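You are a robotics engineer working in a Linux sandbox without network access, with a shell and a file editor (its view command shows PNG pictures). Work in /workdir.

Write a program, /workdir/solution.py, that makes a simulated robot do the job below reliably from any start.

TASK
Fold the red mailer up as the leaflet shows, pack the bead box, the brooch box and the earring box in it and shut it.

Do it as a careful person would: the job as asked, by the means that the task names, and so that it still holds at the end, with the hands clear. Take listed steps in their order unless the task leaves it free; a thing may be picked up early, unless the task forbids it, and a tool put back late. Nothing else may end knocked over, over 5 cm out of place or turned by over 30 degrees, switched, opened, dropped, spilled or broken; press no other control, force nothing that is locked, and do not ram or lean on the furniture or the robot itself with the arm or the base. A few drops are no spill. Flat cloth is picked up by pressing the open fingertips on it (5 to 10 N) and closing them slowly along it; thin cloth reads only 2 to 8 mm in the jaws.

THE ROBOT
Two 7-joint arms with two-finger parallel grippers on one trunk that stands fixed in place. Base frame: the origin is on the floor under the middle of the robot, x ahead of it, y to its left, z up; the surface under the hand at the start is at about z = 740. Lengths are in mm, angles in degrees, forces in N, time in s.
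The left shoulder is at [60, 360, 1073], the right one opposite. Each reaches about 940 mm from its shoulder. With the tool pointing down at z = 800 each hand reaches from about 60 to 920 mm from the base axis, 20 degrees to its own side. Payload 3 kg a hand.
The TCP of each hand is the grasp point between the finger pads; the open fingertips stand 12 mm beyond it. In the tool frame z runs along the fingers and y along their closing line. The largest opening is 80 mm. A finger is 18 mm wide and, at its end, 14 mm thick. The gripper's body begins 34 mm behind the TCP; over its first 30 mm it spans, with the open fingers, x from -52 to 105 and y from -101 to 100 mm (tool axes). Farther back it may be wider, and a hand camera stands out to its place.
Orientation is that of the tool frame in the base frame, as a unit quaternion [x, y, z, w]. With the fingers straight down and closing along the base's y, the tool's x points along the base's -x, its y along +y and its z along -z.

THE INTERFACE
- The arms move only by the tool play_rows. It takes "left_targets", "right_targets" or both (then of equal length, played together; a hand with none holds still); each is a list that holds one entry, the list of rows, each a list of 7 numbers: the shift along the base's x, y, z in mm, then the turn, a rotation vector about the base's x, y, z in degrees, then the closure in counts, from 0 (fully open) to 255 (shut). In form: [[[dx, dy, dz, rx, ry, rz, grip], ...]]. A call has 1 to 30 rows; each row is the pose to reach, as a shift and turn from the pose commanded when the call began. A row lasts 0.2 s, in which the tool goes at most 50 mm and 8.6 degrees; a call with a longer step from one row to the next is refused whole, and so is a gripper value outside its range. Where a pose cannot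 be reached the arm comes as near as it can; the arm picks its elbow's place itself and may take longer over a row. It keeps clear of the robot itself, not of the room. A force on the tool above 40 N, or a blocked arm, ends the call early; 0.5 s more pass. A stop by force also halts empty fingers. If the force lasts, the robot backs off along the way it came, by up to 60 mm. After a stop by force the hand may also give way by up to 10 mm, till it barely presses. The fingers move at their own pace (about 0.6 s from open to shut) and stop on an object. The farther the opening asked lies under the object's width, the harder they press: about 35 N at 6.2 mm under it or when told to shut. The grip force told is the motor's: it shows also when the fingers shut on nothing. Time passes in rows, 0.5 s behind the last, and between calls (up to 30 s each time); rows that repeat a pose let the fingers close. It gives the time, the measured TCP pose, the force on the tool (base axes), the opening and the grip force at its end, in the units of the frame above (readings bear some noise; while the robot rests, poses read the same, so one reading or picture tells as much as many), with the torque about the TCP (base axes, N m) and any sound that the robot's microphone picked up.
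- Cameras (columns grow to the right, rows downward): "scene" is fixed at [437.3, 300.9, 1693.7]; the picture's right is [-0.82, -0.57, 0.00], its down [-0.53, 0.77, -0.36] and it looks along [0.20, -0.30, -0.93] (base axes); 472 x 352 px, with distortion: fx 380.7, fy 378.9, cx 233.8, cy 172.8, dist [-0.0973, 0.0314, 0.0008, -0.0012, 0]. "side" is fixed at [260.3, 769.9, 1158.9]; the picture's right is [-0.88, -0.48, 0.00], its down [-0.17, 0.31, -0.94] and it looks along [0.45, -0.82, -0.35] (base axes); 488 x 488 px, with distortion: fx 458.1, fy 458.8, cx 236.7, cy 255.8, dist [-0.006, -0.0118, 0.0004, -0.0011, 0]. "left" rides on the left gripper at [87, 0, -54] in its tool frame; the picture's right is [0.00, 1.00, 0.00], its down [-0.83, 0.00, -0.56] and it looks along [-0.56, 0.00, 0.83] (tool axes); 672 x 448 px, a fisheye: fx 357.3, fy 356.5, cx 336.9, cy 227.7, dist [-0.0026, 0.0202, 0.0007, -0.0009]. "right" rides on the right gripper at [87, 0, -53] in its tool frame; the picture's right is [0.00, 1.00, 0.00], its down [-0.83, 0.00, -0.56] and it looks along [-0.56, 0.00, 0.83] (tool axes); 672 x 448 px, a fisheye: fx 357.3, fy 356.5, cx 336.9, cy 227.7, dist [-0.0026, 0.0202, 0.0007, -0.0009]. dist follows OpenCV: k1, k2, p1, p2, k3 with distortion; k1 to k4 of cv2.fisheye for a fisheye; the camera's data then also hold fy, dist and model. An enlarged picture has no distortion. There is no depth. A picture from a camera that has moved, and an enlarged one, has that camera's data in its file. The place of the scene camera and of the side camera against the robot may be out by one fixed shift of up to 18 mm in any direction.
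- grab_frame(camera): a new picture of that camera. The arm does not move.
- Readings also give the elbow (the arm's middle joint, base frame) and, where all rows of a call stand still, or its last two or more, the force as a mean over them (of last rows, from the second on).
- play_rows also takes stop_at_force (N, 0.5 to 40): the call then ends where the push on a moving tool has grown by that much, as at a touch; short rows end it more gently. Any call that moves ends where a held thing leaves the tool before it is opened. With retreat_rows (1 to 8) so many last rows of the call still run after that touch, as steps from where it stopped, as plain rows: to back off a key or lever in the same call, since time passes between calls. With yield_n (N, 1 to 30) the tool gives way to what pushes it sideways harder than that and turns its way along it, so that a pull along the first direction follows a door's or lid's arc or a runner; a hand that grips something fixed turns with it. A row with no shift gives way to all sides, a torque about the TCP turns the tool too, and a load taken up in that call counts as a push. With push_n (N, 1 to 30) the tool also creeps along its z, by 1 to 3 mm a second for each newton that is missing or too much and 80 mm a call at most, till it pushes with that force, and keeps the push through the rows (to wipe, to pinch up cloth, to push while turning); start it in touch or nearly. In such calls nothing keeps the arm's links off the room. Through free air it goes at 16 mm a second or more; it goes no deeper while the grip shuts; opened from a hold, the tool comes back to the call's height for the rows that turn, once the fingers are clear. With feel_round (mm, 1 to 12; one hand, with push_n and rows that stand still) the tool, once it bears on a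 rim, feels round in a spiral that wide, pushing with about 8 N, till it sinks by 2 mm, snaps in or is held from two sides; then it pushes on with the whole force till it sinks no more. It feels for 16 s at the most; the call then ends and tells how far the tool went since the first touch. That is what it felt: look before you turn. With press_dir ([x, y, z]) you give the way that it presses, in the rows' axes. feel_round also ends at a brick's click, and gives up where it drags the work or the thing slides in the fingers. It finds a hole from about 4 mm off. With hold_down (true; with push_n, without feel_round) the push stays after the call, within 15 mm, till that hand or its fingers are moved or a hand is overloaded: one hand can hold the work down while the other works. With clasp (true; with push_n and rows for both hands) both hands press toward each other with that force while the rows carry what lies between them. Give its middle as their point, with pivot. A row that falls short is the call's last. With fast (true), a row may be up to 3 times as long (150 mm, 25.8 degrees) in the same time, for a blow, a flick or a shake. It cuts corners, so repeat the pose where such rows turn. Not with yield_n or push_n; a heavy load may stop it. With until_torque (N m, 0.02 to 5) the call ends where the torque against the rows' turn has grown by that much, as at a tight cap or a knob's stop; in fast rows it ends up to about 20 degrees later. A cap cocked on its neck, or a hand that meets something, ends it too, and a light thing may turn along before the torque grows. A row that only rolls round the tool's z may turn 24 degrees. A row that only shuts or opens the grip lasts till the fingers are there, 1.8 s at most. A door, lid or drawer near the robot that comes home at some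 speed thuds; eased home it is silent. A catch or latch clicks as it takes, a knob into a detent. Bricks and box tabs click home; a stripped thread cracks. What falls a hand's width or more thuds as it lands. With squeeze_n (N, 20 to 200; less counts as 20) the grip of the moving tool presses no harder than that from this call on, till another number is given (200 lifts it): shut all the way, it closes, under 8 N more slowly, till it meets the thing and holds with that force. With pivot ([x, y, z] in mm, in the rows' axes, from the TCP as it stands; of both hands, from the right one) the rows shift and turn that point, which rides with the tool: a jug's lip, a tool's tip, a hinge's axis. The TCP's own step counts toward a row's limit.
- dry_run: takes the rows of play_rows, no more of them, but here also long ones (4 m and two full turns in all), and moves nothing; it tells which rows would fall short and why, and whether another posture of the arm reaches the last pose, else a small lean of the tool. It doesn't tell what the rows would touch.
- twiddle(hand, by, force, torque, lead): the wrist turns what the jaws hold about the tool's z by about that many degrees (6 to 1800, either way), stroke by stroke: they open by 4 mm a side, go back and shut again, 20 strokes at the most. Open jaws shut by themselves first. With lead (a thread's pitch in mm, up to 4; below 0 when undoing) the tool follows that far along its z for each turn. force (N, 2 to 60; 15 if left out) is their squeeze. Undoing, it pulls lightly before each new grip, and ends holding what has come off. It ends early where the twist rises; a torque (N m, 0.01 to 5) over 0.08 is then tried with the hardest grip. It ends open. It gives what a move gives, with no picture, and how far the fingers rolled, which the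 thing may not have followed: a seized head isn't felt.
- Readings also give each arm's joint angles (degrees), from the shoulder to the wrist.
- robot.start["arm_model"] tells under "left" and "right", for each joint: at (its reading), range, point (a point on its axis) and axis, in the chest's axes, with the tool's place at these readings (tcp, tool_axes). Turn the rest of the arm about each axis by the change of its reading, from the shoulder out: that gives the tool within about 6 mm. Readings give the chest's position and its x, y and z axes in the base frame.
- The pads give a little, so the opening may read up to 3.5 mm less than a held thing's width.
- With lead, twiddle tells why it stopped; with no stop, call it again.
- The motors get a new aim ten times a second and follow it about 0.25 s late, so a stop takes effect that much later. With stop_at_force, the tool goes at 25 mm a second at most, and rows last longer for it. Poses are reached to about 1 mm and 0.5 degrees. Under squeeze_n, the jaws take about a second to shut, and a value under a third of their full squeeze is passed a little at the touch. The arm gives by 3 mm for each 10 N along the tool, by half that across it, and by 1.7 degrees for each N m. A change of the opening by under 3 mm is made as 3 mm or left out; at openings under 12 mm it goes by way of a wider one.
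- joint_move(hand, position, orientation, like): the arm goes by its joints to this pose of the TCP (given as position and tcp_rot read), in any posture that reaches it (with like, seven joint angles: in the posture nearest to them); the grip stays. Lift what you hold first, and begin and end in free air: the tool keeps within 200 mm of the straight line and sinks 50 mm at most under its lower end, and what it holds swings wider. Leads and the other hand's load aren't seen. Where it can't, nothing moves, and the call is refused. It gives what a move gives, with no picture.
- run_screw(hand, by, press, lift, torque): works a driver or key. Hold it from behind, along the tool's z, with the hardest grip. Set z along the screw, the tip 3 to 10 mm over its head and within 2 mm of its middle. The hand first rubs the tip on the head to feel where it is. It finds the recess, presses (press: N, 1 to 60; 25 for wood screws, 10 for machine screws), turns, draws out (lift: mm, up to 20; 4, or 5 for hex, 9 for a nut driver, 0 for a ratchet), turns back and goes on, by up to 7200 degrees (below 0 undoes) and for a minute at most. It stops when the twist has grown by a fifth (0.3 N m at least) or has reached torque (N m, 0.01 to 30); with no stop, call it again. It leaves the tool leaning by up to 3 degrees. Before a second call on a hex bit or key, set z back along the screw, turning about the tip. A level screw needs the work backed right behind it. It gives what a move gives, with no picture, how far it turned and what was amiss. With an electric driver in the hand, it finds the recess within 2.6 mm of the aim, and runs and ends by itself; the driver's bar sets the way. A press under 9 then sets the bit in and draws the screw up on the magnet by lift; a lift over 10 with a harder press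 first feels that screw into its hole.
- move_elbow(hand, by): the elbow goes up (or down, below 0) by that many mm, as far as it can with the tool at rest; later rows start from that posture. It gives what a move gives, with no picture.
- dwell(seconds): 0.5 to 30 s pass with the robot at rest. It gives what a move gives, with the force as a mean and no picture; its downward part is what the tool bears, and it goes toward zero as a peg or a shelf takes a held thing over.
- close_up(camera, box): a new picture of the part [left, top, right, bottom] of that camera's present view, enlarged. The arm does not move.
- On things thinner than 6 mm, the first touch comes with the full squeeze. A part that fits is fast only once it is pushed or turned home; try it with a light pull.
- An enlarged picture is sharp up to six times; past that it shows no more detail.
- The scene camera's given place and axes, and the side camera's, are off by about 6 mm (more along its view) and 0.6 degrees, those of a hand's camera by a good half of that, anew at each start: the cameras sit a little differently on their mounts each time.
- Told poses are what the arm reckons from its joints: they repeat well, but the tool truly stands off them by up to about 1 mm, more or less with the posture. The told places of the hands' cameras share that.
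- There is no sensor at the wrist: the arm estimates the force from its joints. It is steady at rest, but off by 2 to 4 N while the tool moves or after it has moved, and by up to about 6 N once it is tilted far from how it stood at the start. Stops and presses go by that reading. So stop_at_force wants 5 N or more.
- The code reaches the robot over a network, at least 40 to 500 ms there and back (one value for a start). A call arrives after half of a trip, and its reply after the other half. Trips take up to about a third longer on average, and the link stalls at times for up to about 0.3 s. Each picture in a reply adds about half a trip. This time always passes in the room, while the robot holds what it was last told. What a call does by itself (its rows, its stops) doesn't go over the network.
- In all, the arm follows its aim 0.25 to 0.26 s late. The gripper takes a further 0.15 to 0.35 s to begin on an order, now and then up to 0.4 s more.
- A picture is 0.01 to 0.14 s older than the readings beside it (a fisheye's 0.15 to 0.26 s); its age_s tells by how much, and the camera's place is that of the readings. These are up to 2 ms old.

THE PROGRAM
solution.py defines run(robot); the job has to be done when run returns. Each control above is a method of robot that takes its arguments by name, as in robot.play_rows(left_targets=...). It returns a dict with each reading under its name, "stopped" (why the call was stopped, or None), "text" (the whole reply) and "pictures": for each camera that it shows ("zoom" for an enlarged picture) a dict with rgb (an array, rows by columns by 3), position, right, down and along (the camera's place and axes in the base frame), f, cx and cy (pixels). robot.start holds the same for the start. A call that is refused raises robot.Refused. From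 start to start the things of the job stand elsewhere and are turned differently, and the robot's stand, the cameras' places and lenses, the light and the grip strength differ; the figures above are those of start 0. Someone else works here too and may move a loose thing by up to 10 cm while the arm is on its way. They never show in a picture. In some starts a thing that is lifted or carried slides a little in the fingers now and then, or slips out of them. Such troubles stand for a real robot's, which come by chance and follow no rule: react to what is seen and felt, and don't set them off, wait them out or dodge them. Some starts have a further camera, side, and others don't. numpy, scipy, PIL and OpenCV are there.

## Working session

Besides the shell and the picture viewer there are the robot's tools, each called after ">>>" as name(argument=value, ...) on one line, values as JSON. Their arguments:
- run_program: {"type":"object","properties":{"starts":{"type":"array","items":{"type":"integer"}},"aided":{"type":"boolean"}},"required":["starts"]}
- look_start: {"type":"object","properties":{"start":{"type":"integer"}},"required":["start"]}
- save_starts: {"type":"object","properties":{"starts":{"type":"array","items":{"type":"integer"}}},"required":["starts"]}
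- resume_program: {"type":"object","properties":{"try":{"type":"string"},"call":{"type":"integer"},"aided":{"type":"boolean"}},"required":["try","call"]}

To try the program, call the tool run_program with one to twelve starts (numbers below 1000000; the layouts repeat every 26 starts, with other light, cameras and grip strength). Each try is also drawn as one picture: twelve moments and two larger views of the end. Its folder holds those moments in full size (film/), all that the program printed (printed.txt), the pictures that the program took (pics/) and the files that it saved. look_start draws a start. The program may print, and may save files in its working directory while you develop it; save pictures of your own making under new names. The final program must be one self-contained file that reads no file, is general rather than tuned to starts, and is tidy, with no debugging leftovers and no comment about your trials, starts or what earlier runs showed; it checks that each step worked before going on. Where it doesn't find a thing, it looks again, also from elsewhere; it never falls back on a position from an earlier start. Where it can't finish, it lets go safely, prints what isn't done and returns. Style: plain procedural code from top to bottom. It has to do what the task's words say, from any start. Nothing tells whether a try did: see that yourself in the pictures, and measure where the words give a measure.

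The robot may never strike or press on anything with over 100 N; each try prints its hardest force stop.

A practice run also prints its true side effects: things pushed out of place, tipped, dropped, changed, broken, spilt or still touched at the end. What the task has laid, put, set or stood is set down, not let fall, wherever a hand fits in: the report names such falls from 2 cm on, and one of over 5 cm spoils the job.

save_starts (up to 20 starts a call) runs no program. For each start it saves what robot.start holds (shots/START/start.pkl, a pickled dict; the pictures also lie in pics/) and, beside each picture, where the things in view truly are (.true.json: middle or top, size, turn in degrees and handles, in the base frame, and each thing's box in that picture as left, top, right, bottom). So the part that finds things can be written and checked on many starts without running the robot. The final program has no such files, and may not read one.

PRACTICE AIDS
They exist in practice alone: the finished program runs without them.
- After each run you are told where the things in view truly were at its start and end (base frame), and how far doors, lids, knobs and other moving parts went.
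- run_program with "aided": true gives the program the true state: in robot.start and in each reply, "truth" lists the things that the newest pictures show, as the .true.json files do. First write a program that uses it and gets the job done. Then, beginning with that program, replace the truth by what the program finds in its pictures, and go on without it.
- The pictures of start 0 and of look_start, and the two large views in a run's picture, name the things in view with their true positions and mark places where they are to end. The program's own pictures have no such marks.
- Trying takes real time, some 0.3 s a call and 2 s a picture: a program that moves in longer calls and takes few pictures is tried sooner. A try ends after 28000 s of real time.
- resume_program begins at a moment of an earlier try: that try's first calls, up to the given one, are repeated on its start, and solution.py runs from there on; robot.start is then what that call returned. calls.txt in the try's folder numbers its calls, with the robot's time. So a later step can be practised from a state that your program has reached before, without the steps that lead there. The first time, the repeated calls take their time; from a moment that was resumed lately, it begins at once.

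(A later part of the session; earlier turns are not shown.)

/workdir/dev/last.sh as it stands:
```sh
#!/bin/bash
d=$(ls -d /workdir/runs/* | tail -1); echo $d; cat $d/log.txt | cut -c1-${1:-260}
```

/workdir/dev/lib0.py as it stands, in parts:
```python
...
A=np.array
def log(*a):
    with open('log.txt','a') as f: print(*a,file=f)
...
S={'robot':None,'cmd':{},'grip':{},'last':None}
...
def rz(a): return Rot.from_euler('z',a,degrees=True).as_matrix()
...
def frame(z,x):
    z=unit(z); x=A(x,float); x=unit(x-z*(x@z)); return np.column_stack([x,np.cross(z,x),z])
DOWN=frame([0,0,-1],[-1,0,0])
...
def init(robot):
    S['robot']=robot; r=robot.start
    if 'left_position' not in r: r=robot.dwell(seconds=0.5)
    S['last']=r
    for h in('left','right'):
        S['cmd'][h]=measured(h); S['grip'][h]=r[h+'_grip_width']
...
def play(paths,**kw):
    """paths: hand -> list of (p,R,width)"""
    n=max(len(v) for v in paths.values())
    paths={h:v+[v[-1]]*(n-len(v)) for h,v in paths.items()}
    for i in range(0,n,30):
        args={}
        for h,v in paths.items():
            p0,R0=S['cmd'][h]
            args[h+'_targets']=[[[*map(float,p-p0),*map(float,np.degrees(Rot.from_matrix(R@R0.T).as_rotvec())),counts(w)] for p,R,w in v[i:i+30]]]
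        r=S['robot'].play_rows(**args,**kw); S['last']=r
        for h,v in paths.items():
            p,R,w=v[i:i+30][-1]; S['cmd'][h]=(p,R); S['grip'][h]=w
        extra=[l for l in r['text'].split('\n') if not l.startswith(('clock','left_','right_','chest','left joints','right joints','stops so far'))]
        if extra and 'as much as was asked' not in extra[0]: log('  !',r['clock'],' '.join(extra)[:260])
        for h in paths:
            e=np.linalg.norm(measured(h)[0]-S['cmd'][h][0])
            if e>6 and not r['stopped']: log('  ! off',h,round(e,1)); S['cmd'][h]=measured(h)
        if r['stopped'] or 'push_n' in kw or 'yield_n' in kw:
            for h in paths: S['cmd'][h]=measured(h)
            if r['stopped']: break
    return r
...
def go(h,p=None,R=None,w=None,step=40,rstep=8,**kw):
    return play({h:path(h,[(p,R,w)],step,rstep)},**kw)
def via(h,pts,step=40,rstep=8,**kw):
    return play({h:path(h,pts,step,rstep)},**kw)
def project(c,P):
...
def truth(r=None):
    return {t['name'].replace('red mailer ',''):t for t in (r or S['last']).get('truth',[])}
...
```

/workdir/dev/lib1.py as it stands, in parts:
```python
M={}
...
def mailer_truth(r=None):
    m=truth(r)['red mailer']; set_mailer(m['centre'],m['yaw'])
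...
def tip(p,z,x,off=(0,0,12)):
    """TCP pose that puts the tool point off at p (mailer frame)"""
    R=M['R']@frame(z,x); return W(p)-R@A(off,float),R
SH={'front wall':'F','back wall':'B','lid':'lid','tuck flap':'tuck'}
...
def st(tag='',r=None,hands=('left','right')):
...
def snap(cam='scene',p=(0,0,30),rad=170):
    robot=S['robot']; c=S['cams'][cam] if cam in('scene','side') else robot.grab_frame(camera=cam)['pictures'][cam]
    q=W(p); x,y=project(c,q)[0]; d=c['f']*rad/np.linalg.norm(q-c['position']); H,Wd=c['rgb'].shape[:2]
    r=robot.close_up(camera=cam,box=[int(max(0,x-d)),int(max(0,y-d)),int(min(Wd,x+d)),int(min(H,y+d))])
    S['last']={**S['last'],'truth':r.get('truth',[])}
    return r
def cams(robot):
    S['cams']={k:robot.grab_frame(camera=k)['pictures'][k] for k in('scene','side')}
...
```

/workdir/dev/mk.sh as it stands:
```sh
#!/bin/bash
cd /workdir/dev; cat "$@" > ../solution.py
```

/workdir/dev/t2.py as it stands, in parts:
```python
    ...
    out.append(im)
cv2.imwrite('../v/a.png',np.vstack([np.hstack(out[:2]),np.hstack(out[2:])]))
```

>>> run_program(starts=[9], aided=true)

```text
start 9: the program ran to its end; ended at 32 s after 28 calls; force stops 0; side effects: order box is still touched; picture: runs/010_start9/film.png
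truly, at the start (base frame, mm): red mailer middle [593.0, -130.0, 741.0], turned -87.0 degrees; bead box middle [564.0, 173.0, 754.0], turned 173.0 degrees; red mailer inside top [597.0, -130.0, 743.0], turned -87.0 degrees; brooch box middle [580.0, 250.0, 754.0], turned 168.0 degrees; earring box middle [596.0, 326.0, 754.0], turned 164.0 degrees; red mailer right back ear middle [680.0, -234.0, 741.0], turned to 0.0 degrees (shut 90.0, open 0.0); red mailer right outer wall middle [599.0, -250.0, 741.0], turned to -0.0 degrees (shut 90.0, open 0.0); red mailer back wall middle [677.0, -126.0, 741.0], turned to -0.0 degrees (shut 90.0, open 0.0); red mailer right wall top middle [601.0, -285.0, 741.0], turned to -0.0 degrees (shut 90.0, open 0.0); red mailer right inner wall middle [603.0, -319.0, 741.0], turned to -0.0 degrees (shut 90.0, open 0.0); red mailer right lid wing middle [762.0, -222.0, 741.0], turned to 0.0 degrees (shut 90.0, open 0.0); red mailer right front ear middle [517.0, -242.0, 741.0], turned to -0.0 degrees (shut 90.0, open 0.0); red mailer lid middle [758.0, -122.0, 741.0], turned to -0.0 degrees (shut 90.0, open 0.0); red mailer front wall middle [511.0, -134.0, 741.0], turned to 0.0 degrees (shut 90.0, open 0.0); red mailer left back ear middle [670.0, -19.0, 741.0], turned to 0.0 degrees (shut 90.0, open 0.0); red mailer left outer wall middle [588.0, -10.0, 741.0], turned to -0.0 degrees (shut 90.0, open 0.0)
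truly, at the end (base frame, mm): red mailer middle [598.0, -130.0, 741.0], turned -86.0 degrees; bead box middle [564.0, 173.0, 754.0], turned 173.0 degrees; red mailer inside top [602.0, -130.0, 743.0], turned -86.0 degrees; brooch box middle [580.0, 250.0, 754.0], turned 168.0 degrees; earring box middle [596.0, 326.0, 754.0], turned 164.0 degrees; red mailer front wall middle [515.0, -136.0, 742.0], turned to 0.0 degrees (shut 90.0, open 0.0); red mailer left outer wall middle [590.0, -11.0, 742.0], turned to 0.1 degrees (shut 90.0, open 0.0); red mailer left back ear middle [672.0, -18.0, 742.0], turned to 0.1 degrees (shut 90.0, open 0.0); red mailer back wall middle [681.0, -125.0, 742.0], turned to 0.0 degrees (shut 90.0, open 0.0); red mailer right front ear middle [523.0, -243.0, 742.0], turned to 0.0 degrees (shut 90.0, open 0.0); red mailer left wall top middle [587.0, 24.0, 742.0], turned to -0.0 degrees (shut 90.0, open 0.0); red mailer left front ear middle [509.0, -28.0, 742.0], turned to 0.0 degrees (shut 90.0, open 0.0); red mailer left inner wall middle [585.0, 58.0, 742.0], turned to -0.0 degrees (shut 90.0, open 0.0); red mailer right outer wall middle [606.0, -250.0, 742.0], turned to 0.0 degrees (shut 90.0, open 0.0); red mailer left lid wing middle [755.0, -20.0, 742.0], turned to 0.0 degrees (shut 90.0, open 0.0); red mailer lid middle [762.0, -119.0, 742.0], turned to -0.0 degrees (shut 90.0, open 0.0)
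truly, parts that move: red mailer right back ear turns from 90 (shut) to 0 (open) degrees: 0 at the start, 0 to 0 on the way, 0 at the end; red mailer right outer wall turns from 90 (shut) to 0 (open) degrees: -0 at the start, -0 to -0 on the way, 0 at the end; red mailer back wall turns from 90 (shut) to 0 (open) degrees: -0 at the start, -0 to 0.2 on the way, 0 at the end; red mailer right wall top turns from 90 (shut) to 0 (open) degrees: -0 at the start, -0 to -0 on the way, -0 at the end; red mailer right inner wall turns from 90 (shut) to 0 (open) degrees: -0 at the start, -0 to -0 on the way, -0 at the end; red mailer right lid wing turns from 90 (shut) to 0 (open) degrees: 0 at the start, 0 to 0 on the way, 0 at the end; red mailer right front ear turns from 90 (shut) to 0 (open) degrees: -0 at the start, -0 to -0 on the way, 0 at the end; red mailer lid turns from 90 (shut) to 0 (open) degrees: -0 at the start, -0 to -0 on the way, -0 at the end
```

```bash
/workdir/dev/last.sh
```

```text
/workdir/runs/010_start9
  ! off left 6.7
hold       t15 l:[-49.8, 21.0, 5.6] F[-4.2, -3.3, 11.5] w0 r:[30.1, -135.5, 0.6] F[-1.5, 0.5, -1.0] w0 | M[0, 1, 1] y-87 t0 
push-128.0 t16 r:[30.5, -128.3, 0.4] F[-0.9, -2.3, 1.1] w0 | M[0, 1, 1] y-87 t0 
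push-127.0 t17 r:[30.1, -127.6, 0.7] F[-0.9, -1.3, -1.0] w0 | M[0, 1, 1] y-87 t0 
push-126.0 t18 r:[29.9, -126.9, 0.8] F[-0.9, -1.3, -1.4] w0 | M[0, 1, 1] y-87 t0 
push-125.0 t19 r:[30.4, -126.2, 1.0] F[-0.5, -3.3, -1.6] w0 | M[0, 1, 1] y-87 t0 
push-124.0 t20 r:[30.4, -125.6, 0.9] F[0.4, -5.0, -0.8] w0 | M[0, 2, 1] y-87 t0 
push-123.0 t21 r:[30.4, -125.1, 0.9] F[0.7, -5.9, -0.6] w0 | M[0, 2, 1] y-87 t0 
push-122.0 t21 r:[30.3, -123.8, 0.8] F[1.5, -6.0, 0.0] w0 | M[0, 3, 1] y-87 t0 
push-121.0 t22 r:[30.5, -122.9, 0.8] F[2.3, -7.3, 0.1] w0 | M[0, 4, 1] y-87 t0 
arc2       t23 r:[30.7, -122.9, 2.1] F[0.9, -5.7, -2.7] w0 | M[0, 4, 1] y-87 t0 F=1
arc4       t24 r:[30.4, -122.6, 4.2] F[1.3, -4.8, -3.6] w0 | M[0, 4, 1] y-87 t0 F=3
arc7       t25 r:[30.6, -122.5, 6.6] F[0.2, -3.9, -4.1] w0 | M[0, 4, 1] y-87 t0 F=6
arc10      t26 r:[30.7, -121.9, 10.0] F[-1.1, -2.9, -4.7] w0 | M[0, 4, 1] y-87 t0 F=8
arc15      t27 r:[31.1, -120.6, 14.9] F[0.1, -4.6, -4.7] w0 | M[0, 5, 2] y-86 t0 F=12
arc20      t28 r:[29.5, -117.0, 22.2] F[-2.4, 0.7, -2.0] w0 | M[0, 5, 1] y-86 t0 
arc30      t30 r:[29.8, -113.4, 31.7] F[-1.3, -0.1, -2.4] w0 | M[0, 5, 1] y-86 t0 
arc40      t31 r:[30.3, -106.3, 41.0] F[-1.8, -0.2, -1.7] w0 | M[0, 5, 1] y-86 t0 
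```

```bash
cd /workdir/dev; cat > e2.py <<'E'
def run(robot):
    init(robot); mailer_truth(robot.start); cams(robot); snap()
    s,c=np.sin(np.radians(40)),np.cos(np.radians(40))
    go('right',*tip([0,-175,100],[0,0,-1],[1,0,0]),80)
    go('right',*tip([30,-175,5],[0,0,-1],[1,0,0]))
    z0=0.2
    go('right',*tip([30,-175,z0],[0,0,-1],[1,0,0]),step=1.5)
    go('left',[600,150,950],rz(-90)@DOWN,80)
    go('left',*tip([-20,60,130],[0,0,-1],[0,1,0]),80)
    go('left',*tip([0,20,60],[0,-s,-c],[0,1,0]),80)
    go('left',*tip([0,20,12],[0,-s,-c],[0,1,0]),80)
    go('left',*tip([0,20,1],[0,-s,-c],[0,1,0]),step=1.5)
    st('hold'); log(S['last']['text'])
    for v in np.arange(-128,-115,1.0):
        r=go('right',*tip([30,v-40,z0],[0,0,-1],[1,0,0])); st(f'push{v}',hands=['right'])
        if (M['R'].T@A(r['right_ft_force']))[1]<-9: break
    for a in (2,4,7,10,15,20,30,40):
        r=63
        go('right',*tip([30,v-40+r-r*np.cos(np.radians(a)),z0+(r-2)*np.sin(np.radians(a))],[0,0,-1],[1,0,0]),step=3); st(f'arc{a}',hands=['right'])
    for v in (-90,-80,-70,-60,-53,-75,-90,-40,-90,-25,-90):
        go('right',*tip([30,v-54,38],[0,0,-1],[1,0,0]),step=4); robot.dwell(seconds=0.5); st(f'v{v}')
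    snap('side');snap()
    S['last']=robot.dwell(seconds=20); st()
E
sed -i 's/if e>6 and not r/if e>12 and not r/' lib0.py
./mk.sh lib0.py lib1.py e2.py
```

```text
(no output)
```

>>> run_program(starts=[9], aided=true)

```text
start 9: the program crashed; ended at 18 s after 13 calls; force stops 0; side effects: none; picture: runs/011_start9/film.png
truly, at the start (base frame, mm): red mailer middle [593.0, -130.0, 741.0], turned -87.0 degrees; bead box middle [564.0, 173.0, 754.0], turned 173.0 degrees; red mailer inside top [597.0, -130.0, 743.0], turned -87.0 degrees; brooch box middle [580.0, 250.0, 754.0], turned 168.0 degrees; earring box middle [596.0, 326.0, 754.0], turned 164.0 degrees; red mailer right back ear middle [680.0, -234.0, 741.0], turned to 0.0 degrees (shut 90.0, open 0.0); red mailer right outer wall middle [599.0, -250.0, 741.0], turned to -0.0 degrees (shut 90.0, open 0.0); red mailer back wall middle [677.0, -126.0, 741.0], turned to -0.0 degrees (shut 90.0, open 0.0); red mailer right wall top middle [601.0, -285.0, 741.0], turned to -0.0 degrees (shut 90.0, open 0.0); red mailer right inner wall middle [603.0, -319.0, 741.0], turned to -0.0 degrees (shut 90.0, open 0.0); red mailer right lid wing middle [762.0, -222.0, 741.0], turned to 0.0 degrees (shut 90.0, open 0.0); red mailer right front ear middle [517.0, -242.0, 741.0], turned to -0.0 degrees (shut 90.0, open 0.0); red mailer lid middle [758.0, -122.0, 741.0], turned to -0.0 degrees (shut 90.0, open 0.0); red mailer front wall middle [511.0, -134.0, 741.0], turned to 0.0 degrees (shut 90.0, open 0.0); red mailer left back ear middle [670.0, -19.0, 741.0], turned to 0.0 degrees (shut 90.0, open 0.0); red mailer left outer wall middle [588.0, -10.0, 741.0], turned to -0.0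 degrees (shut 90.0, open 0.0)
truly, at the end (base frame, mm): red mailer middle [593.0, -130.0, 741.0], turned -87.0 degrees; bead box middle [564.0, 173.0, 754.0], turned 173.0 degrees; red mailer inside top [597.0, -130.0, 743.0], turned -87.0 degrees; brooch box middle [580.0, 250.0, 754.0], turned 168.0 degrees; earring box middle [596.0, 326.0, 754.0], turned 164.0 degrees; red mailer front wall middle [511.0, -134.0, 741.0], turned to 0.0 degrees (shut 90.0, open 0.0); red mailer back wall middle [677.0, -126.0, 741.0], turned to -0.0 degrees (shut 90.0, open 0.0); red mailer right front ear middle [517.0, -242.0, 741.0], turned to -0.0 degrees (shut 90.0, open 0.0); red mailer left back ear middle [670.0, -19.0, 741.0], turned to 0.0 degrees (shut 90.0, open 0.0); red mailer left outer wall middle [588.0, -10.0, 741.0], turned to -0.0 degrees (shut 90.0, open 0.0); red mailer right back ear middle [680.0, -234.0, 741.0], turned to 0.0 degrees (shut 90.0, open 0.0); red mailer lid middle [758.0, -122.0, 741.0], turned to -0.0 degrees (shut 90.0, open 0.0); red mailer right outer wall middle [599.0, -250.0, 741.0], turned to -0.0 degrees (shut 90.0, open 0.0); red mailer left front ear middle [507.0, -27.0, 741.0], turned to -0.0 degrees (shut 90.0, open 0.0); red mailer left wall top middle [586.0, 24.0, 741.0], turned to -0.0 degrees (shut 90.0, open 0.0); red mailer left lid wing middle [753.0, -22.0, 741.0], turned to 0.0 degrees (shut 90.0, open 0.0)
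truly, parts that move: red mailer right back ear turns from 90 (shut) to 0 (open) degrees: 0 at the start, 0 to 0 on the way, 0 at the end; red mailer right outer wall turns from 90 (shut) to 0 (open) degrees: -0 at the start, -0 to -0 on the way, -0 at the end; red mailer back wall turns from 90 (shut) to 0 (open) degrees: -0 at the start, -0 to -0 on the way, -0 at the end; red mailer right wall top turns from 90 (shut) to 0 (open) degrees: -0 at the start, -0 to -0 on the way, -0 at the end; red mailer right inner wall turns from 90 (shut) to 0 (open) degrees: -0 at the start, -0 to -0 on the way, -0 at the end; red mailer right lid wing turns from 90 (shut) to 0 (open) degrees: 0 at the start, 0 to 0 on the way, 0 at the end; red mailer right front ear turns from 90 (shut) to 0 (open) degrees: -0 at the start, -0 to -0 on the way, -0 at the end; red mailer lid turns from 90 (shut) to 0 (open) degrees: -0 at the start, -0 to -0 on the way, -0 at the end
Traceback (most recent call last):
  File "solution.py", line 127, in run
    go('left',*tip([0,20,1],[0,-s,-c],[0,1,0]),step=1.5)
    ~~^^^^^^^^^^^^^^^^^^^^^^^^^^^^^^^^^^^^^^^^^^^^^^^^^^
  File "solution.py", line 61, in go
    return play({h:path(h,[(p,R,w)],step,rstep)},**kw)
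  File "solution.py", line 39, in play
    r=S['robot'].play_rows(**args,**kw); S['last']=r
Refused: row 1 steps farther than a row can; nothing moved
```

```bash
/workdir/dev/last.sh
```

```text
/workdir/runs/011_start9
  ! 14.0 left hand out of reach, approached as far as the arm can: row 3 (row 3: the arm is stretched; short by 7.0 mm and 4.0 degrees)
  ! off left 40.0
  ! 14.9 left hand out of reach, approached as far as the arm can: row 1 (row 1: the arm is stretched; short by 26.0 mm and 6.0 degrees)
  ! off left 82.9
  ! 16.6 left hand out of reach, approached as far as the arm can: row 5 (row 5: the arm is stretched; short by 3.0 mm and 0.0 degrees)
  ! off left 39.1
  ! 17.5 left hand out of reach, approached as far as the arm can: row 1 (row 1: the arm is stretched; short by 39.0 mm and 8.0 degrees)
  ! off left 82.8
```

```bash
cd /workdir/dev; cat > t3.py <<'E'
from lib0 import *
ims=[]
k=0.33
for s in range(26):
    St=pickle.load(open(f'../shots/{s}/start.pkl','rb'))
    X,Y=np.meshgrid(np.arange(1100,300,-1/k),np.arange(450,-650,-1/k),indexing='ij')
    Wp=np.stack([X,Y,0*X+741],-1).reshape(-1,3)
    def warp(c):
        uv=project(c,Wp).reshape(*X.shape,2).astype(np.float32)
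        return cv2.remap(c['rgb'],uv[...,0],uv[...,1],cv2.INTER_LINEAR)[:,:,::-1].copy(),uv
    im,_=warp(St['pictures']['scene'])
    for h in('left','right'):
        i2,uv=warp(St['pictures'][h]); ok=(uv[...,0]>0)&(uv[...,0]<671)&(uv[...,1]>0)&(uv[...,1]<310)
        ok&=(Y>50) if h=='left' else (Y<=50)
        im[ok]=i2[ok]
    for x in range(400,1100,100):
        for y in range(-600,450,100): cv2.circle(im,(int((450-y)*k),int((1100-x)*k)),2 if (x==600 and y==0) else 1,(255,255,0),-1)
    cv2.circle(im,(int((450-360)*k),int((1100-60)*k)),int(795*k),(0,255,255),1)
    cv2.putText(im,str(s),(5,25),0,0.8,(0,255,255),2)
    ims.append(im)
cv2.imwrite('../v/a.png',np.vstack([np.hstack(ims[i*5:i*5+5]) for i in range(5)]))
E
python3 t3.py
```

```text
(no output)
```

View /workdir/v/a.png

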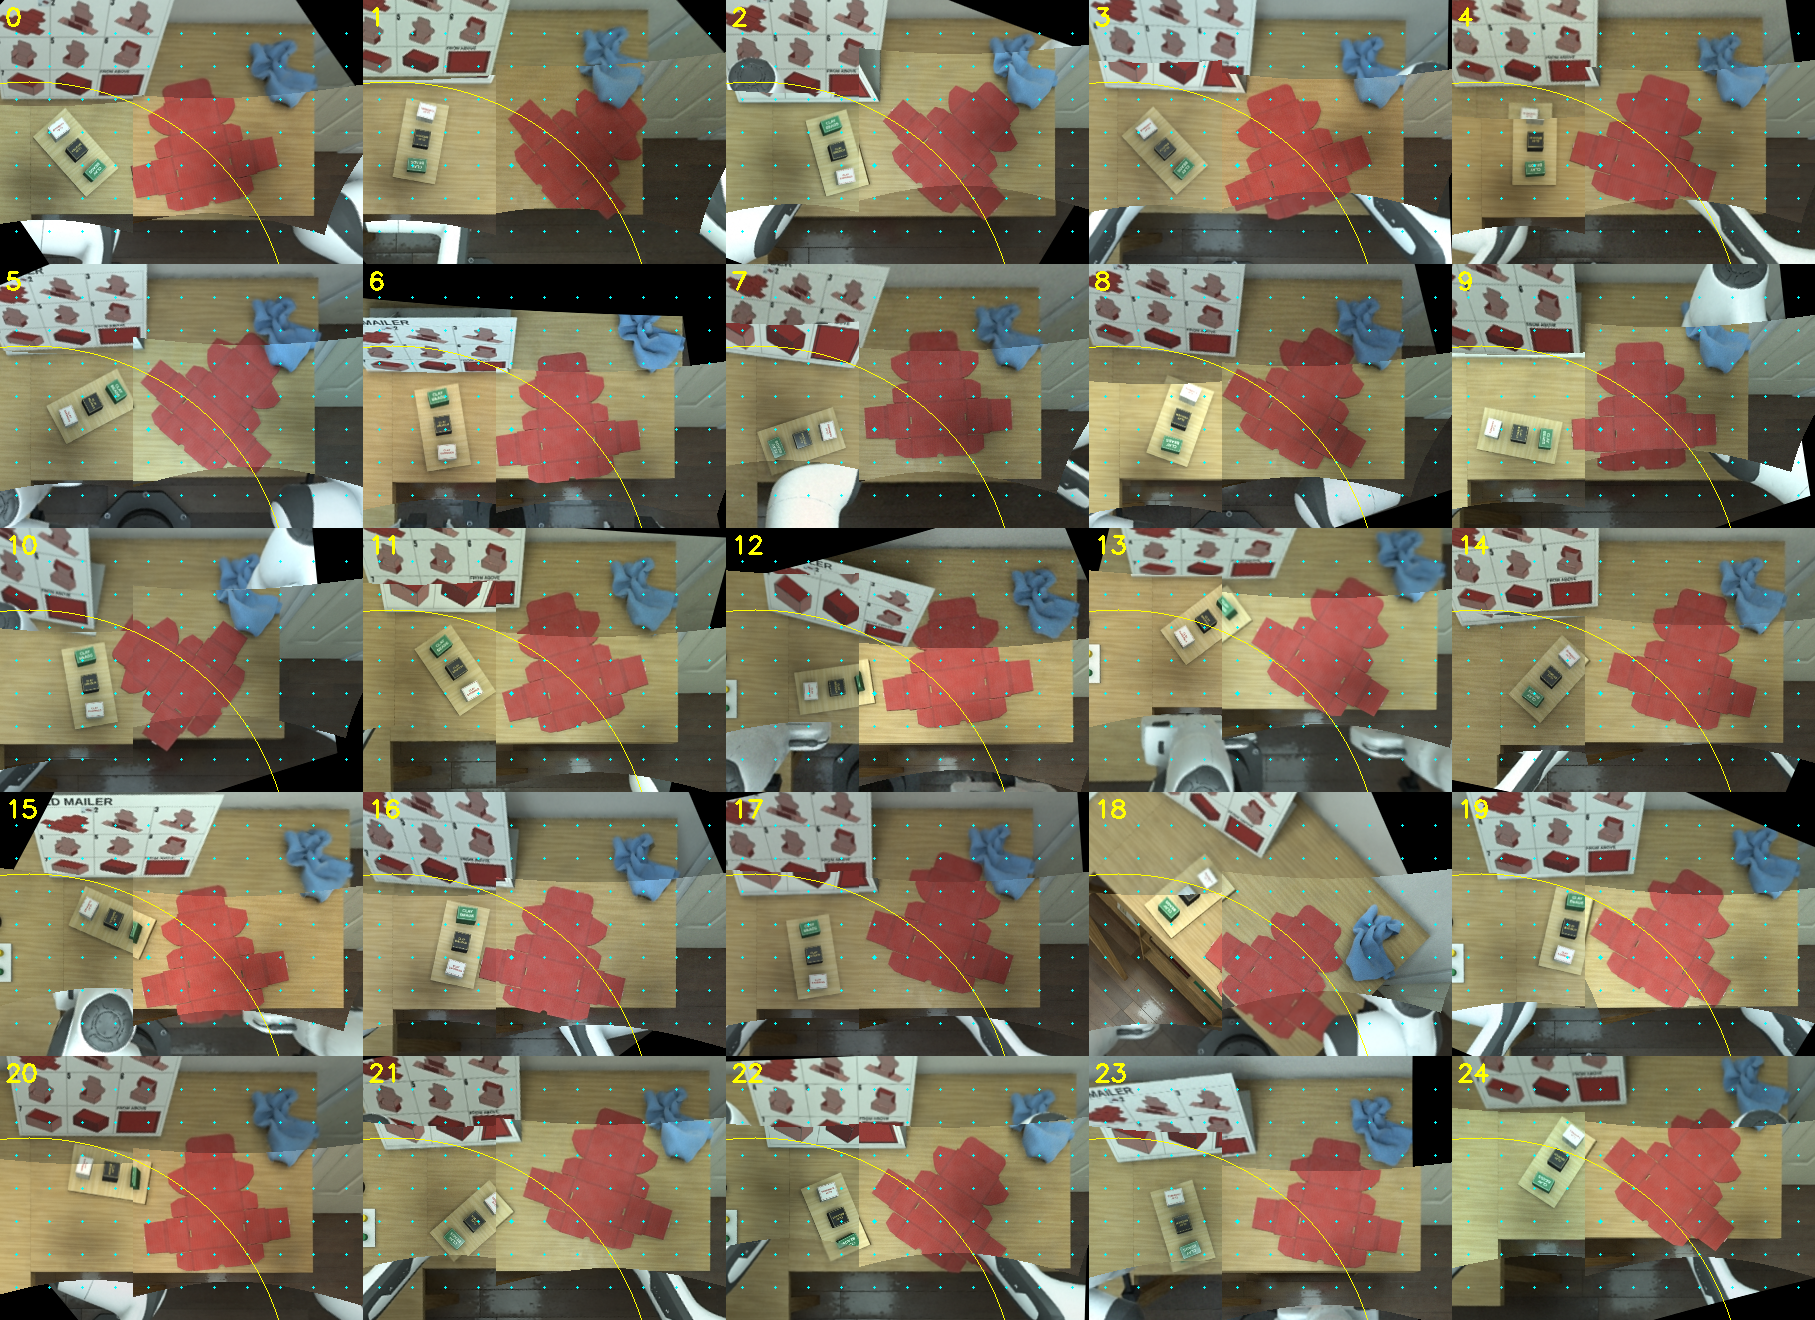

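```bash
cd /workdir/dev; cat > e2.py <<'E'
def run(robot):
    init(robot); mailer_truth(robot.start); cams(robot); snap()
    s,c=np.sin(np.radians(40)),np.cos(np.radians(40))
    go('right',*tip([0,60,130],[0,0,-1],[1,0,0]),80)
    go('right',*tip([0,60,130],[0,0,-1],[0,1,0]),80)
    go('right',*tip([0,20,60],[0,-s,-c],[0,1,0]),80)
    go('right',*tip([0,20,12],[0,-s,-c],[0,1,0]),80)
    go('right',*tip([0,20,1],[0,-s,-c],[0,1,0]),step=1.5)
    st('hold'); log(S['last']['text'])
    go('left',[420,150,950],rz(-90)@DOWN,80)
    go('left',*tip([-30,-175,100],[0,0,-1],[-1,0,0]),80)
    go('left',*tip([-30,-175,5],[0,0,-1],[-1,0,0]))
    z0=0.2
    go('left',*tip([-30,-175,z0],[0,0,-1],[-1,0,0]),step=1.5)
    for v in np.arange(-128,-115,1.0):
        r=go('left',*tip([-30,v-40,z0],[0,0,-1],[-1,0,0])); st(f'push{v}',hands=['left'])
        if (M['R'].T@A(r['left_ft_force']))[1]<-9: break
    for a in (2,4,7,10,15,20,30,40):
        r=63
        go('left',*tip([-30,v-40+r-r*np.cos(np.radians(a)),z0+(r-2)*np.sin(np.radians(a))],[0,0,-1],[-1,0,0]),step=3); st(f'arc{a}',hands=['left'])
    for v in (-90,-80,-70,-60,-53,-75,-90,-40,-90,-25,-90):
        go('left',*tip([-30,v-54,38],[0,0,-1],[-1,0,0]),step=4); robot.dwell(seconds=0.5); st(f'v{v}')
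    snap('side');snap()
    S['last']=robot.dwell(seconds=20); st()
E
./mk.sh lib0.py lib1.py e2.py
```

```text
(no output)
```

>>> run_program(starts=[9], aided=true)

```text
start 9: the program ran to its end; ended at 98 s after 58 calls; force stops 0; side effects: order box lid is still touched; picture: runs/012_start9/film.png
truly, at the start (base frame, mm): red mailer middle [593.0, -130.0, 741.0], turned -87.0 degrees; bead box middle [564.0, 173.0, 754.0], turned 173.0 degrees; red mailer inside top [597.0, -130.0, 743.0], turned -87.0 degrees; brooch box middle [580.0, 250.0, 754.0], turned 168.0 degrees; earring box middle [596.0, 326.0, 754.0], turned 164.0 degrees; red mailer right back ear middle [680.0, -234.0, 741.0], turned to 0.0 degrees (shut 90.0, open 0.0); red mailer right outer wall middle [599.0, -250.0, 741.0], turned to -0.0 degrees (shut 90.0, open 0.0); red mailer back wall middle [677.0, -126.0, 741.0], turned to -0.0 degrees (shut 90.0, open 0.0); red mailer right wall top middle [601.0, -285.0, 741.0], turned to -0.0 degrees (shut 90.0, open 0.0); red mailer right inner wall middle [603.0, -319.0, 741.0], turned to -0.0 degrees (shut 90.0, open 0.0); red mailer right lid wing middle [762.0, -222.0, 741.0], turned to 0.0 degrees (shut 90.0, open 0.0); red mailer right front ear middle [517.0, -242.0, 741.0], turned to -0.0 degrees (shut 90.0, open 0.0); red mailer lid middle [758.0, -122.0, 741.0], turned to -0.0 degrees (shut 90.0, open 0.0); red mailer front wall middle [511.0, -134.0, 741.0], turned to 0.0 degrees (shut 90.0, open 0.0); red mailer left back ear middle [670.0, -19.0, 741.0], turned to 0.0 degrees (shut 90.0, open 0.0); red mailer left outer wall middle [588.0, -10.0, 741.0], turned to -0.0 degrees (shut 90.0, open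 0.0)
truly, at the end (base frame, mm): red mailer middle [608.0, -130.0, 742.0], turned -87.0 degrees; bead box middle [564.0, 173.0, 754.0], turned 173.0 degrees; red mailer inside top [612.0, -130.0, 743.0], turned -87.0 degrees; brooch box middle [580.0, 250.0, 754.0], turned 168.0 degrees; earring box middle [596.0, 326.0, 754.0], turned 164.0 degrees; red mailer back wall middle [691.0, -126.0, 741.0], turned to -0.0 degrees (shut 90.0, open 0.0); red mailer front wall middle [539.0, -134.0, 767.0], turned to 54.9 degrees (shut 90.0, open 0.0); red mailer left outer wall middle [602.0, -10.0, 742.0], turned to 0.3 degrees (shut 90.0, open 0.0); red mailer left front ear middle [534.0, -26.0, 766.0], turned to -0.0 degrees (shut 90.0, open 0.0); red mailer left back ear middle [684.0, -18.0, 742.0], turned to 0.2 degrees (shut 90.0, open 0.0); red mailer right outer wall middle [614.0, -250.0, 742.0], turned to 0.3 degrees (shut 90.0, open 0.0); red mailer right back ear middle [695.0, -233.0, 742.0], turned to 0.2 degrees (shut 90.0, open 0.0); red mailer right front ear middle [545.0, -241.0, 766.0], turned to 0.0 degrees (shut 90.0, open 0.0); red mailer lid middle [772.0, -121.0, 741.0], turned to 0.1 degrees (shut 90.0, open 0.0); red mailer left wall top middle [600.0, 25.0, 742.0], turned to -0.0 degrees (shut 90.0, open 0.0); red mailer right wall top middle [616.0, -285.0, 742.0], turned to -0.0 degrees (shut 90.0, open 0.0)
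truly, parts that move: red mailer right back ear turns from 90 (shut) to 0 (open) degrees: 0 at the start, 0 to 0.2 on the way, 0.2 at the end; red mailer right outer wall turns from 90 (shut) to 0 (open) degrees: -0 at the start, -0 to 0.4 on the way, 0.3 at the end; red mailer back wall turns from 90 (shut) to 0 (open) degrees: -0 at the start, -0 to 4.7 on the way, -0 at the end; red mailer right wall top turns from 90 (shut) to 0 (open) degrees: -0 at the start, -0 to -0 on the way, -0 at the end; red mailer right inner wall turns from 90 (shut) to 0 (open) degrees: -0 at the start, -0 to -0 on the way, -0 at the end; red mailer right lid wing turns from 90 (shut) to 0 (open) degrees: 0 at the start, 0 to 0 on the way, 0 at the end; red mailer right front ear turns from 90 (shut) to 0 (open) degrees: -0 at the start, -0 to -0 on the way, 0 at the end; red mailer lid turns from 90 (shut) to 0 (open) degrees: -0 at the start, -0 to 0.1 on the way, 0.1 at the end
```

```bash
/workdir/dev/last.sh
```

```text
/workdir/runs/012_start9
hold       t12 l:[-377.9, -90.2, 329.7] F[0.1, -0.8, -0.9] w80 r:[-1.2, 23.7, 8.7] F[3.1, -8.2, 21.7] w80 | M[-2, 5, 1] y-87 t0 
clock: 11.9
left_position: [483.1, 242.7, 1081.7]
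left_tcp_rot: [-0.002, 1.0, 0.0, 0.0]
left_ft_force: [-0.8, -0.1, -0.9]
left_torque: [0.1, 0.0, -0.01]
left_grip_width: 80.0
left_grasp_force: 0.0
left_joint angles: [7.3, -19.3, 7.6, 137.5, 2.9, 61.6, 13.3]
left_elbow: [32.0, 353.0, 1397.8]
right_position: [623.7, -127.2, 758.3]
right_tcp_rot: [0.949, 0.022, -0.313, 0.007]
right_ft_force: [-8.0, -3.5, 21.7]
right_torque: [0.33, -2.04, -0.07]
right_grip_width: 80.0
right_grasp_force: 0.0
right_joint angles: [-1.6, 63.7, 30.4, 72.3, -15.6, 85.0, -154.3]
right_elbow: [376.0, -327.1, 1148.9]
right joints allow a turn about the tool's z of: [300.0, -60.0]
chest position: [-0.6, -0.0, 1072.8]
chest axes: [[1.0, 0.0, 0.0006], [0.0, 1.0, 0.0], [-0.0006, 0.0, 1.0]]
push-128.0 t21 l:[-29.8, -168.0, 0.1] F[-0.3, -2.2, -0.9] w80 | M[-2, 5, 1] y-87 t0 
push-127.0 t22 l:[-29.4, -167.2, 0.3] F[1.3, -1.6, -0.9] w80 | M[-2, 5, 1] y-87 t0 
push-126.0 t22 l:[-29.8, -166.7, 0.5] F[0.9, -2.0, -0.5] w80 | M[-2, 5, 1] y-87 t0 
push-125.0 t23 l:[-29.8, -164.9, 0.7] F[0.1, -1.2, -1.5] w80 | M[-2, 5, 1] y-87 t0 
push-124.0 t24 l:[-30.2, -164.5, 0.5] F[-0.1, -1.6, -1.2] w80 | M[-2, 5, 1] y-87 t0 
push-123.0 t25 l:[-29.6, -163.0, 0.1] F[-0.6, -2.1, 0.0] w80 | M[-2, 5, 1] y-87 t0 
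push-122.0 t26 l:[-30.2, -162.4, 0.4] F[0.1, -0.4, -1.0] w80 | M[-2, 5, 1] y-87 t0 
push-121.0 t27 l:[-29.8, -161.9, 0.5] F[-0.3, -2.2, -1.0] w80 | M[-2, 5, 1] y-87 t0 
push-120.0 t28 l:[-30.2, -161.3, 0.8] F[0.9, -4.2, -1.1] w80 | M[-2, 6, 2] y-87 t0 
push-119.0 t29 l:[-29.8, -160.9, 0.8] F[-0.6, -5.7, -0.6] w79 | M[-2, 6, 2] y-87 t0 
push-118.0 t30 l:[-29.9, -160.0, 0.6] F[-0.9, -7.6, -0.3] w79 | M[-2, 6, 2] y-87 t0 
push-117.0 t30 l:[-29.8, -159.8, 0.6] F[-0.9, -8.5, 0.1] w79 | M[-2, 7, 2] y-87 t0 
push-116.0 t31 l:[-29.8, -159.4, 0.7] F[-0.6, -10.0, 0.1] w79 | M[-2, 7, 2] y-87 t0 
arc2       t32 l:[-29.9, -159.3, 1.1] F[-0.2, -9.9, -1.2] w79 | M[-2, 7, 2] y-87 t0 
arc4       t33 l:[-29.8, -159.2, 3.2] F[-0.4, -9.4, -1.8] w79 | M[-2, 7, 2] y-87 t1 F=1
arc7       t34 l:[-29.8, -159.0, 7.0] F[-1.7, -9.3, -2.0] w79 | M[-2, 7, 3] y-87 t1 F=2 B=1
arc10      t35 l:[-29.6, -158.4, 10.0] F[-2.0, -8.9, -3.2] w79 | M[-2, 7, 3] y-87 t2 F=4 B=2
arc15      t36 l:[-29.7, -157.8, 14.8] F[-1.3, -10.0, -3.2] w79 | M[-2, 7, 4] y-87 t3 F=6 B=3
arc20      t37 l:[-30.1, -156.6, 19.8] F[-0.2, -9.9, -2.3] w78 | M[-2, 8, 5] y-87 t4 F=8 B=4
arc30      t39 l:[-29.8, -153.2, 30.2] F[-1.4, -13.0, -1.8] w78 | M[-2, 8, 6] y-87 t5 F=15 B=5
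arc40      t40 l:[-29.8, -145.7, 39.9] F[-0.7, -10.4, 0.3] w78 | M[-2, 8, 3] y-87 t1 F=35 B=1
v-90       t41 l:[-29.8, -146.8, 38.4] F[-0.2, -8.4, 0.1] w79 r:[-1.3, 27.5, 9.1] F[1.0, 3.4, 17.0] w80 | M[-2, 8, 2] y-87 t1 F=34 B=1
v-80       t44 l:[-28.6, -139.4, 40.8] F[-1.6, -16.1, 7.4] w77 r:[-0.6, 28.6, 9.0] F[0.9, 6.3, 14.9] w80 | M[0, 10, 1] y-87 t0 F=41
v-70       t46 l:[-27.5, -130.6, 43.8] F[-3.0, -20.2, 12.2] w77 r:[-0.4, 28.9, 9.1] F[1.2, 7.5, 14.0] w80 | M[1, 15, 1] y-87 t0 F=46
v-60       t48 l:[-28.4, -115.5, 40.7] F[0.7, -6.1, 3.5] w79 r:[-0.5, 28.8, 8.9] F[1.2, 6.5, 15.1] w80 | M[1, 15, 1] y-87 t0 F=66
v-53       t51 l:[-28.3, -107.5, 43.1] F[-1.2, -8.4, 8.6] w79 r:[-0.5, 28.8, 9.0] F[1.3, 6.4, 14.8] w80 | M[1, 15, 1] y-87 t0 F=73
v-75       t54 l:[-30.8, -128.8, 37.9] F[-0.6, -0.6, -1.3] w80 r:[-0.6, 28.4, 9.3] F[1.4, 4.8, 16.6] w80 | M[0, 15, 3] y-87 t1 F=52 B=1
v-90       t56 l:[-30.3, -143.8, 38.8] F[0.5, -0.0, -0.4] w80 r:[-0.6, 28.3, 8.9] F[1.6, 4.8, 15.8] w80 | M[0, 15, 2] y-87 t0 F=37
v-40       t61 l:[-28.9, -92.3, 45.3] F[-2.8, -6.8, 11.6] w79 r:[-0.4, 28.7, 9.0] F[1.5, 6.4, 14.5] w80 | M[1, 15, 1] y-87 t0 F=88
v-90       t65 l:[-30.6, -143.4, 37.8] F[0.9, 1.0, -0.9] w80 r:[-0.4, 28.5, 8.8] F[1.9, 5.5, 15.2] w80 | M[1, 15, 2] y-87 t0 F=45
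v-25       t71 l:[-29.7, -79.8, 39.0] F[-0.4, -5.5, 1.8] w80 r:[-0.5, 28.4, 8.8] F[1.7, 5.4, 15.0] w80 | M[1, 15, 1] y-87 t0 F=105
v-90       t76 l:[-30.7, -143.6, 37.7] F[0.4, -0.3, -0.9] w80 r:[-0.5, 28.2, 8.8] F[1.7, 4.6, 15.2] w80 | M[1, 15, 2] y-87 t0 F=55
           t98 l:[-30.7, -143.5, 37.8] F[0.4, -0.2, -0.8] w80 r:[-0.6, 27.7, 8.7] F[2.0, 3.2, 16.1] w80 | M[1, 15, 2] y-87 t0 F=55
```

```bash
cd /workdir/dev; cat >> lib1.py <<'E'
def sd(a): return np.sin(np.radians(a))
def cd(a): return np.cos(np.radians(a))
def Fm(h): return M['R'].T@A(S['last'][h+'_ft_force'])
def ang(k):
    T=truth()
    for n,kk in SH.items():
        if kk==k and n in T: return T[n]['now']
def dwell(s): S['last']=S['robot'].dwell(seconds=s)
E
cat > e2.py <<'E'
def run(robot):
    init(robot); mailer_truth(robot.start); cams(robot); snap()
    Z,X=[sd(25),0,-cd(25)],[1,0,0]
    go('right',[560,-300,950],rz(90)@DOWN,0)
    go('left',*tip([-175,0,130],[0,0,-1],X),64)
    go('left',*tip([-175,0,12],Z,X))
    go('left',*tip([-175,0,-2],Z,X),step=1.5); st('hold')
    D=[0,0,-1]; z0=0.0; u=-60
    go('right',*tip([u,-135,100],D,X))
    go('right',*tip([u,-135,4],D,X))
    go('right',*tip([u,-135,z0],D,X),step=1.5)
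    for v in np.arange(-130,-115,1.0):
        r=go('right',*tip([u,v,z0],D,X)); st(f'push{v}',hands=['right'])
        if Fm('right')[1]<-7: break
    r=63
    for a in (5,10,20,30,40,50):
        go('right',*tip([u,v+r-r*cd(a),z0+(r-3)*sd(a)],D,X),step=3); st(f'arc{a}',hands=['right'])
    u=-30
    def at(a,r=50):
        off=(0,14*np.sign((M['R']@frame(D,X))[:,1]@M['R'][:,1]),12) if a<=180 else None
        return tip([u,-51.5-r*cd(a)-1.3*sd(a),1.3+r*sd(a)-1.3*cd(a)],D,X,off)
    for top,hold in ((90,0),(90,20),(120,0),(140,0),(160,0),(170,0),(178,0),(178,20)):
        via('right',[at(a) for a in np.arange(60,top,10)]+[at(top)],step=10); st(f'top{top}',hands=['right'])
        if hold: dwell(hold); st('held',hands=['right'])
        via('right',[at(a) for a in np.arange(top,44,-10)],step=10); dwell(1); st(f'rest',hands=['right'])
    snap('side')
    # reverse
    go('right',*tip([u,-110,90],D,X)); go('right',*tip([u,-10,90],D,X)); go('right',*tip([u,-10,45],D,X))
    for v in (-45,-55,-65,-80,-95):
        go('right',*tip([u,v,min(45,45-(-v-60)*0.4)],D,X),step=6); st(f'rev{v}',hands=['right'])
        go('right',*tip([u,-10,45],D,X),step=10); dwell(1); st('rest',hands=['right'])
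E
./mk.sh lib0.py lib1.py e2.py
```

```text
(no output)
```

>>> run_program(starts=[9], aided=true)

```text
start 9: the program ran to its end; ended at 168 s after 72 calls; force stops 0; side effects: order box left inner is still touched; picture: runs/013_start9/film.png
truly, at the start (base frame, mm): red mailer middle [593.0, -130.0, 741.0], turned -87.0 degrees; bead box middle [564.0, 173.0, 754.0], turned 173.0 degrees; red mailer inside top [597.0, -130.0, 743.0], turned -87.0 degrees; brooch box middle [580.0, 250.0, 754.0], turned 168.0 degrees; earring box middle [596.0, 326.0, 754.0], turned 164.0 degrees; red mailer right back ear middle [680.0, -234.0, 741.0], turned to 0.0 degrees (shut 90.0, open 0.0); red mailer right outer wall middle [599.0, -250.0, 741.0], turned to -0.0 degrees (shut 90.0, open 0.0); red mailer back wall middle [677.0, -126.0, 741.0], turned to -0.0 degrees (shut 90.0, open 0.0); red mailer right wall top middle [601.0, -285.0, 741.0], turned to -0.0 degrees (shut 90.0, open 0.0); red mailer right inner wall middle [603.0, -319.0, 741.0], turned to -0.0 degrees (shut 90.0, open 0.0); red mailer right lid wing middle [762.0, -222.0, 741.0], turned to 0.0 degrees (shut 90.0, open 0.0); red mailer right front ear middle [517.0, -242.0, 741.0], turned to -0.0 degrees (shut 90.0, open 0.0); red mailer lid middle [758.0, -122.0, 741.0], turned to -0.0 degrees (shut 90.0, open 0.0); red mailer front wall middle [511.0, -134.0, 741.0], turned to 0.0 degrees (shut 90.0, open 0.0); red mailer left back ear middle [670.0, -19.0, 741.0], turned to 0.0 degrees (shut 90.0, open 0.0); red mailer left outer wall middle [588.0, -10.0, 741.0], turned to -0.0 degrees (shut 90.0, open 0.0)
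truly, at the end (base frame, mm): red mailer middle [629.0, -120.0, 742.0], turned -77.0 degrees; bead box middle [564.0, 173.0, 754.0], turned 173.0 degrees; red mailer inside top [633.0, -119.0, 743.0], turned -77.0 degrees; brooch box middle [580.0, 250.0, 754.0], turned 168.0 degrees; earring box middle [596.0, 326.0, 754.0], turned 164.0 degrees; red mailer left inner wall middle [588.0, 65.0, 741.0], turned to 0.6 degrees (shut 90.0, open 0.0); red mailer left wall top middle [595.0, 32.0, 741.0], turned to -0.5 degrees (shut 90.0, open 0.0); red mailer left outer wall middle [603.0, -2.0, 742.0], turned to -0.1 degrees (shut 90.0, open 0.0); red mailer front wall middle [548.0, -138.0, 742.0], turned to -0.1 degrees (shut 90.0, open 0.0); red mailer left front ear middle [526.0, -32.0, 742.0], turned to 0.3 degrees (shut 90.0, open 0.0); red mailer left back ear middle [685.0, 3.0, 742.0], turned to -0.0 degrees (shut 90.0, open 0.0); red mailer back wall middle [710.0, -101.0, 742.0], turned to 0.1 degrees (shut 90.0, open 0.0); red mailer right front ear middle [573.0, -242.0, 742.0], turned to -0.0 degrees (shut 90.0, open 0.0); red mailer right outer wall middle [655.0, -237.0, 742.0], turned to -0.1 degrees (shut 90.0, open 0.0); red mailer left lid wing middle [768.0, 14.0, 742.0], turned to 0.4 degrees (shut 90.0, open 0.0); red mailer right back ear middle [732.0, -207.0, 742.0], turned to -0.2 degrees (shut 90.0, open 0.0)
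truly, parts that move: red mailer right back ear turns from 90 (shut) to 0 (open) degrees: 0 at the start, -0.2 to 0 on the way, -0.2 at the end; red mailer right outer wall turns from 90 (shut) to 0 (open) degrees: -0 at the start, -0.2 to -0 on the way, -0.1 at the end; red mailer back wall turns from 90 (shut) to 0 (open) degrees: -0 at the start, -0.9 to 0.6 on the way, 0.1 at the end; red mailer right wall top turns from 90 (shut) to 0 (open) degrees: -0 at the start, -0 to 0.2 on the way, 0.2 at the end; red mailer right inner wall turns from 90 (shut) to 0 (open) degrees: -0 at the start, -0 to -0 on the way, -0 at the end; red mailer right lid wing turns from 90 (shut) to 0 (open) degrees: 0 at the start, 0 to 0 on the way, 0 at the end; red mailer right front ear turns from 90 (shut) to 0 (open) degrees: -0 at the start, -0.1 to -0 on the way, -0 at the end; red mailer lid turns from 90 (shut) to 0 (open) degrees: -0 at the start, -0 to -0 on the way, -0 at the end
```

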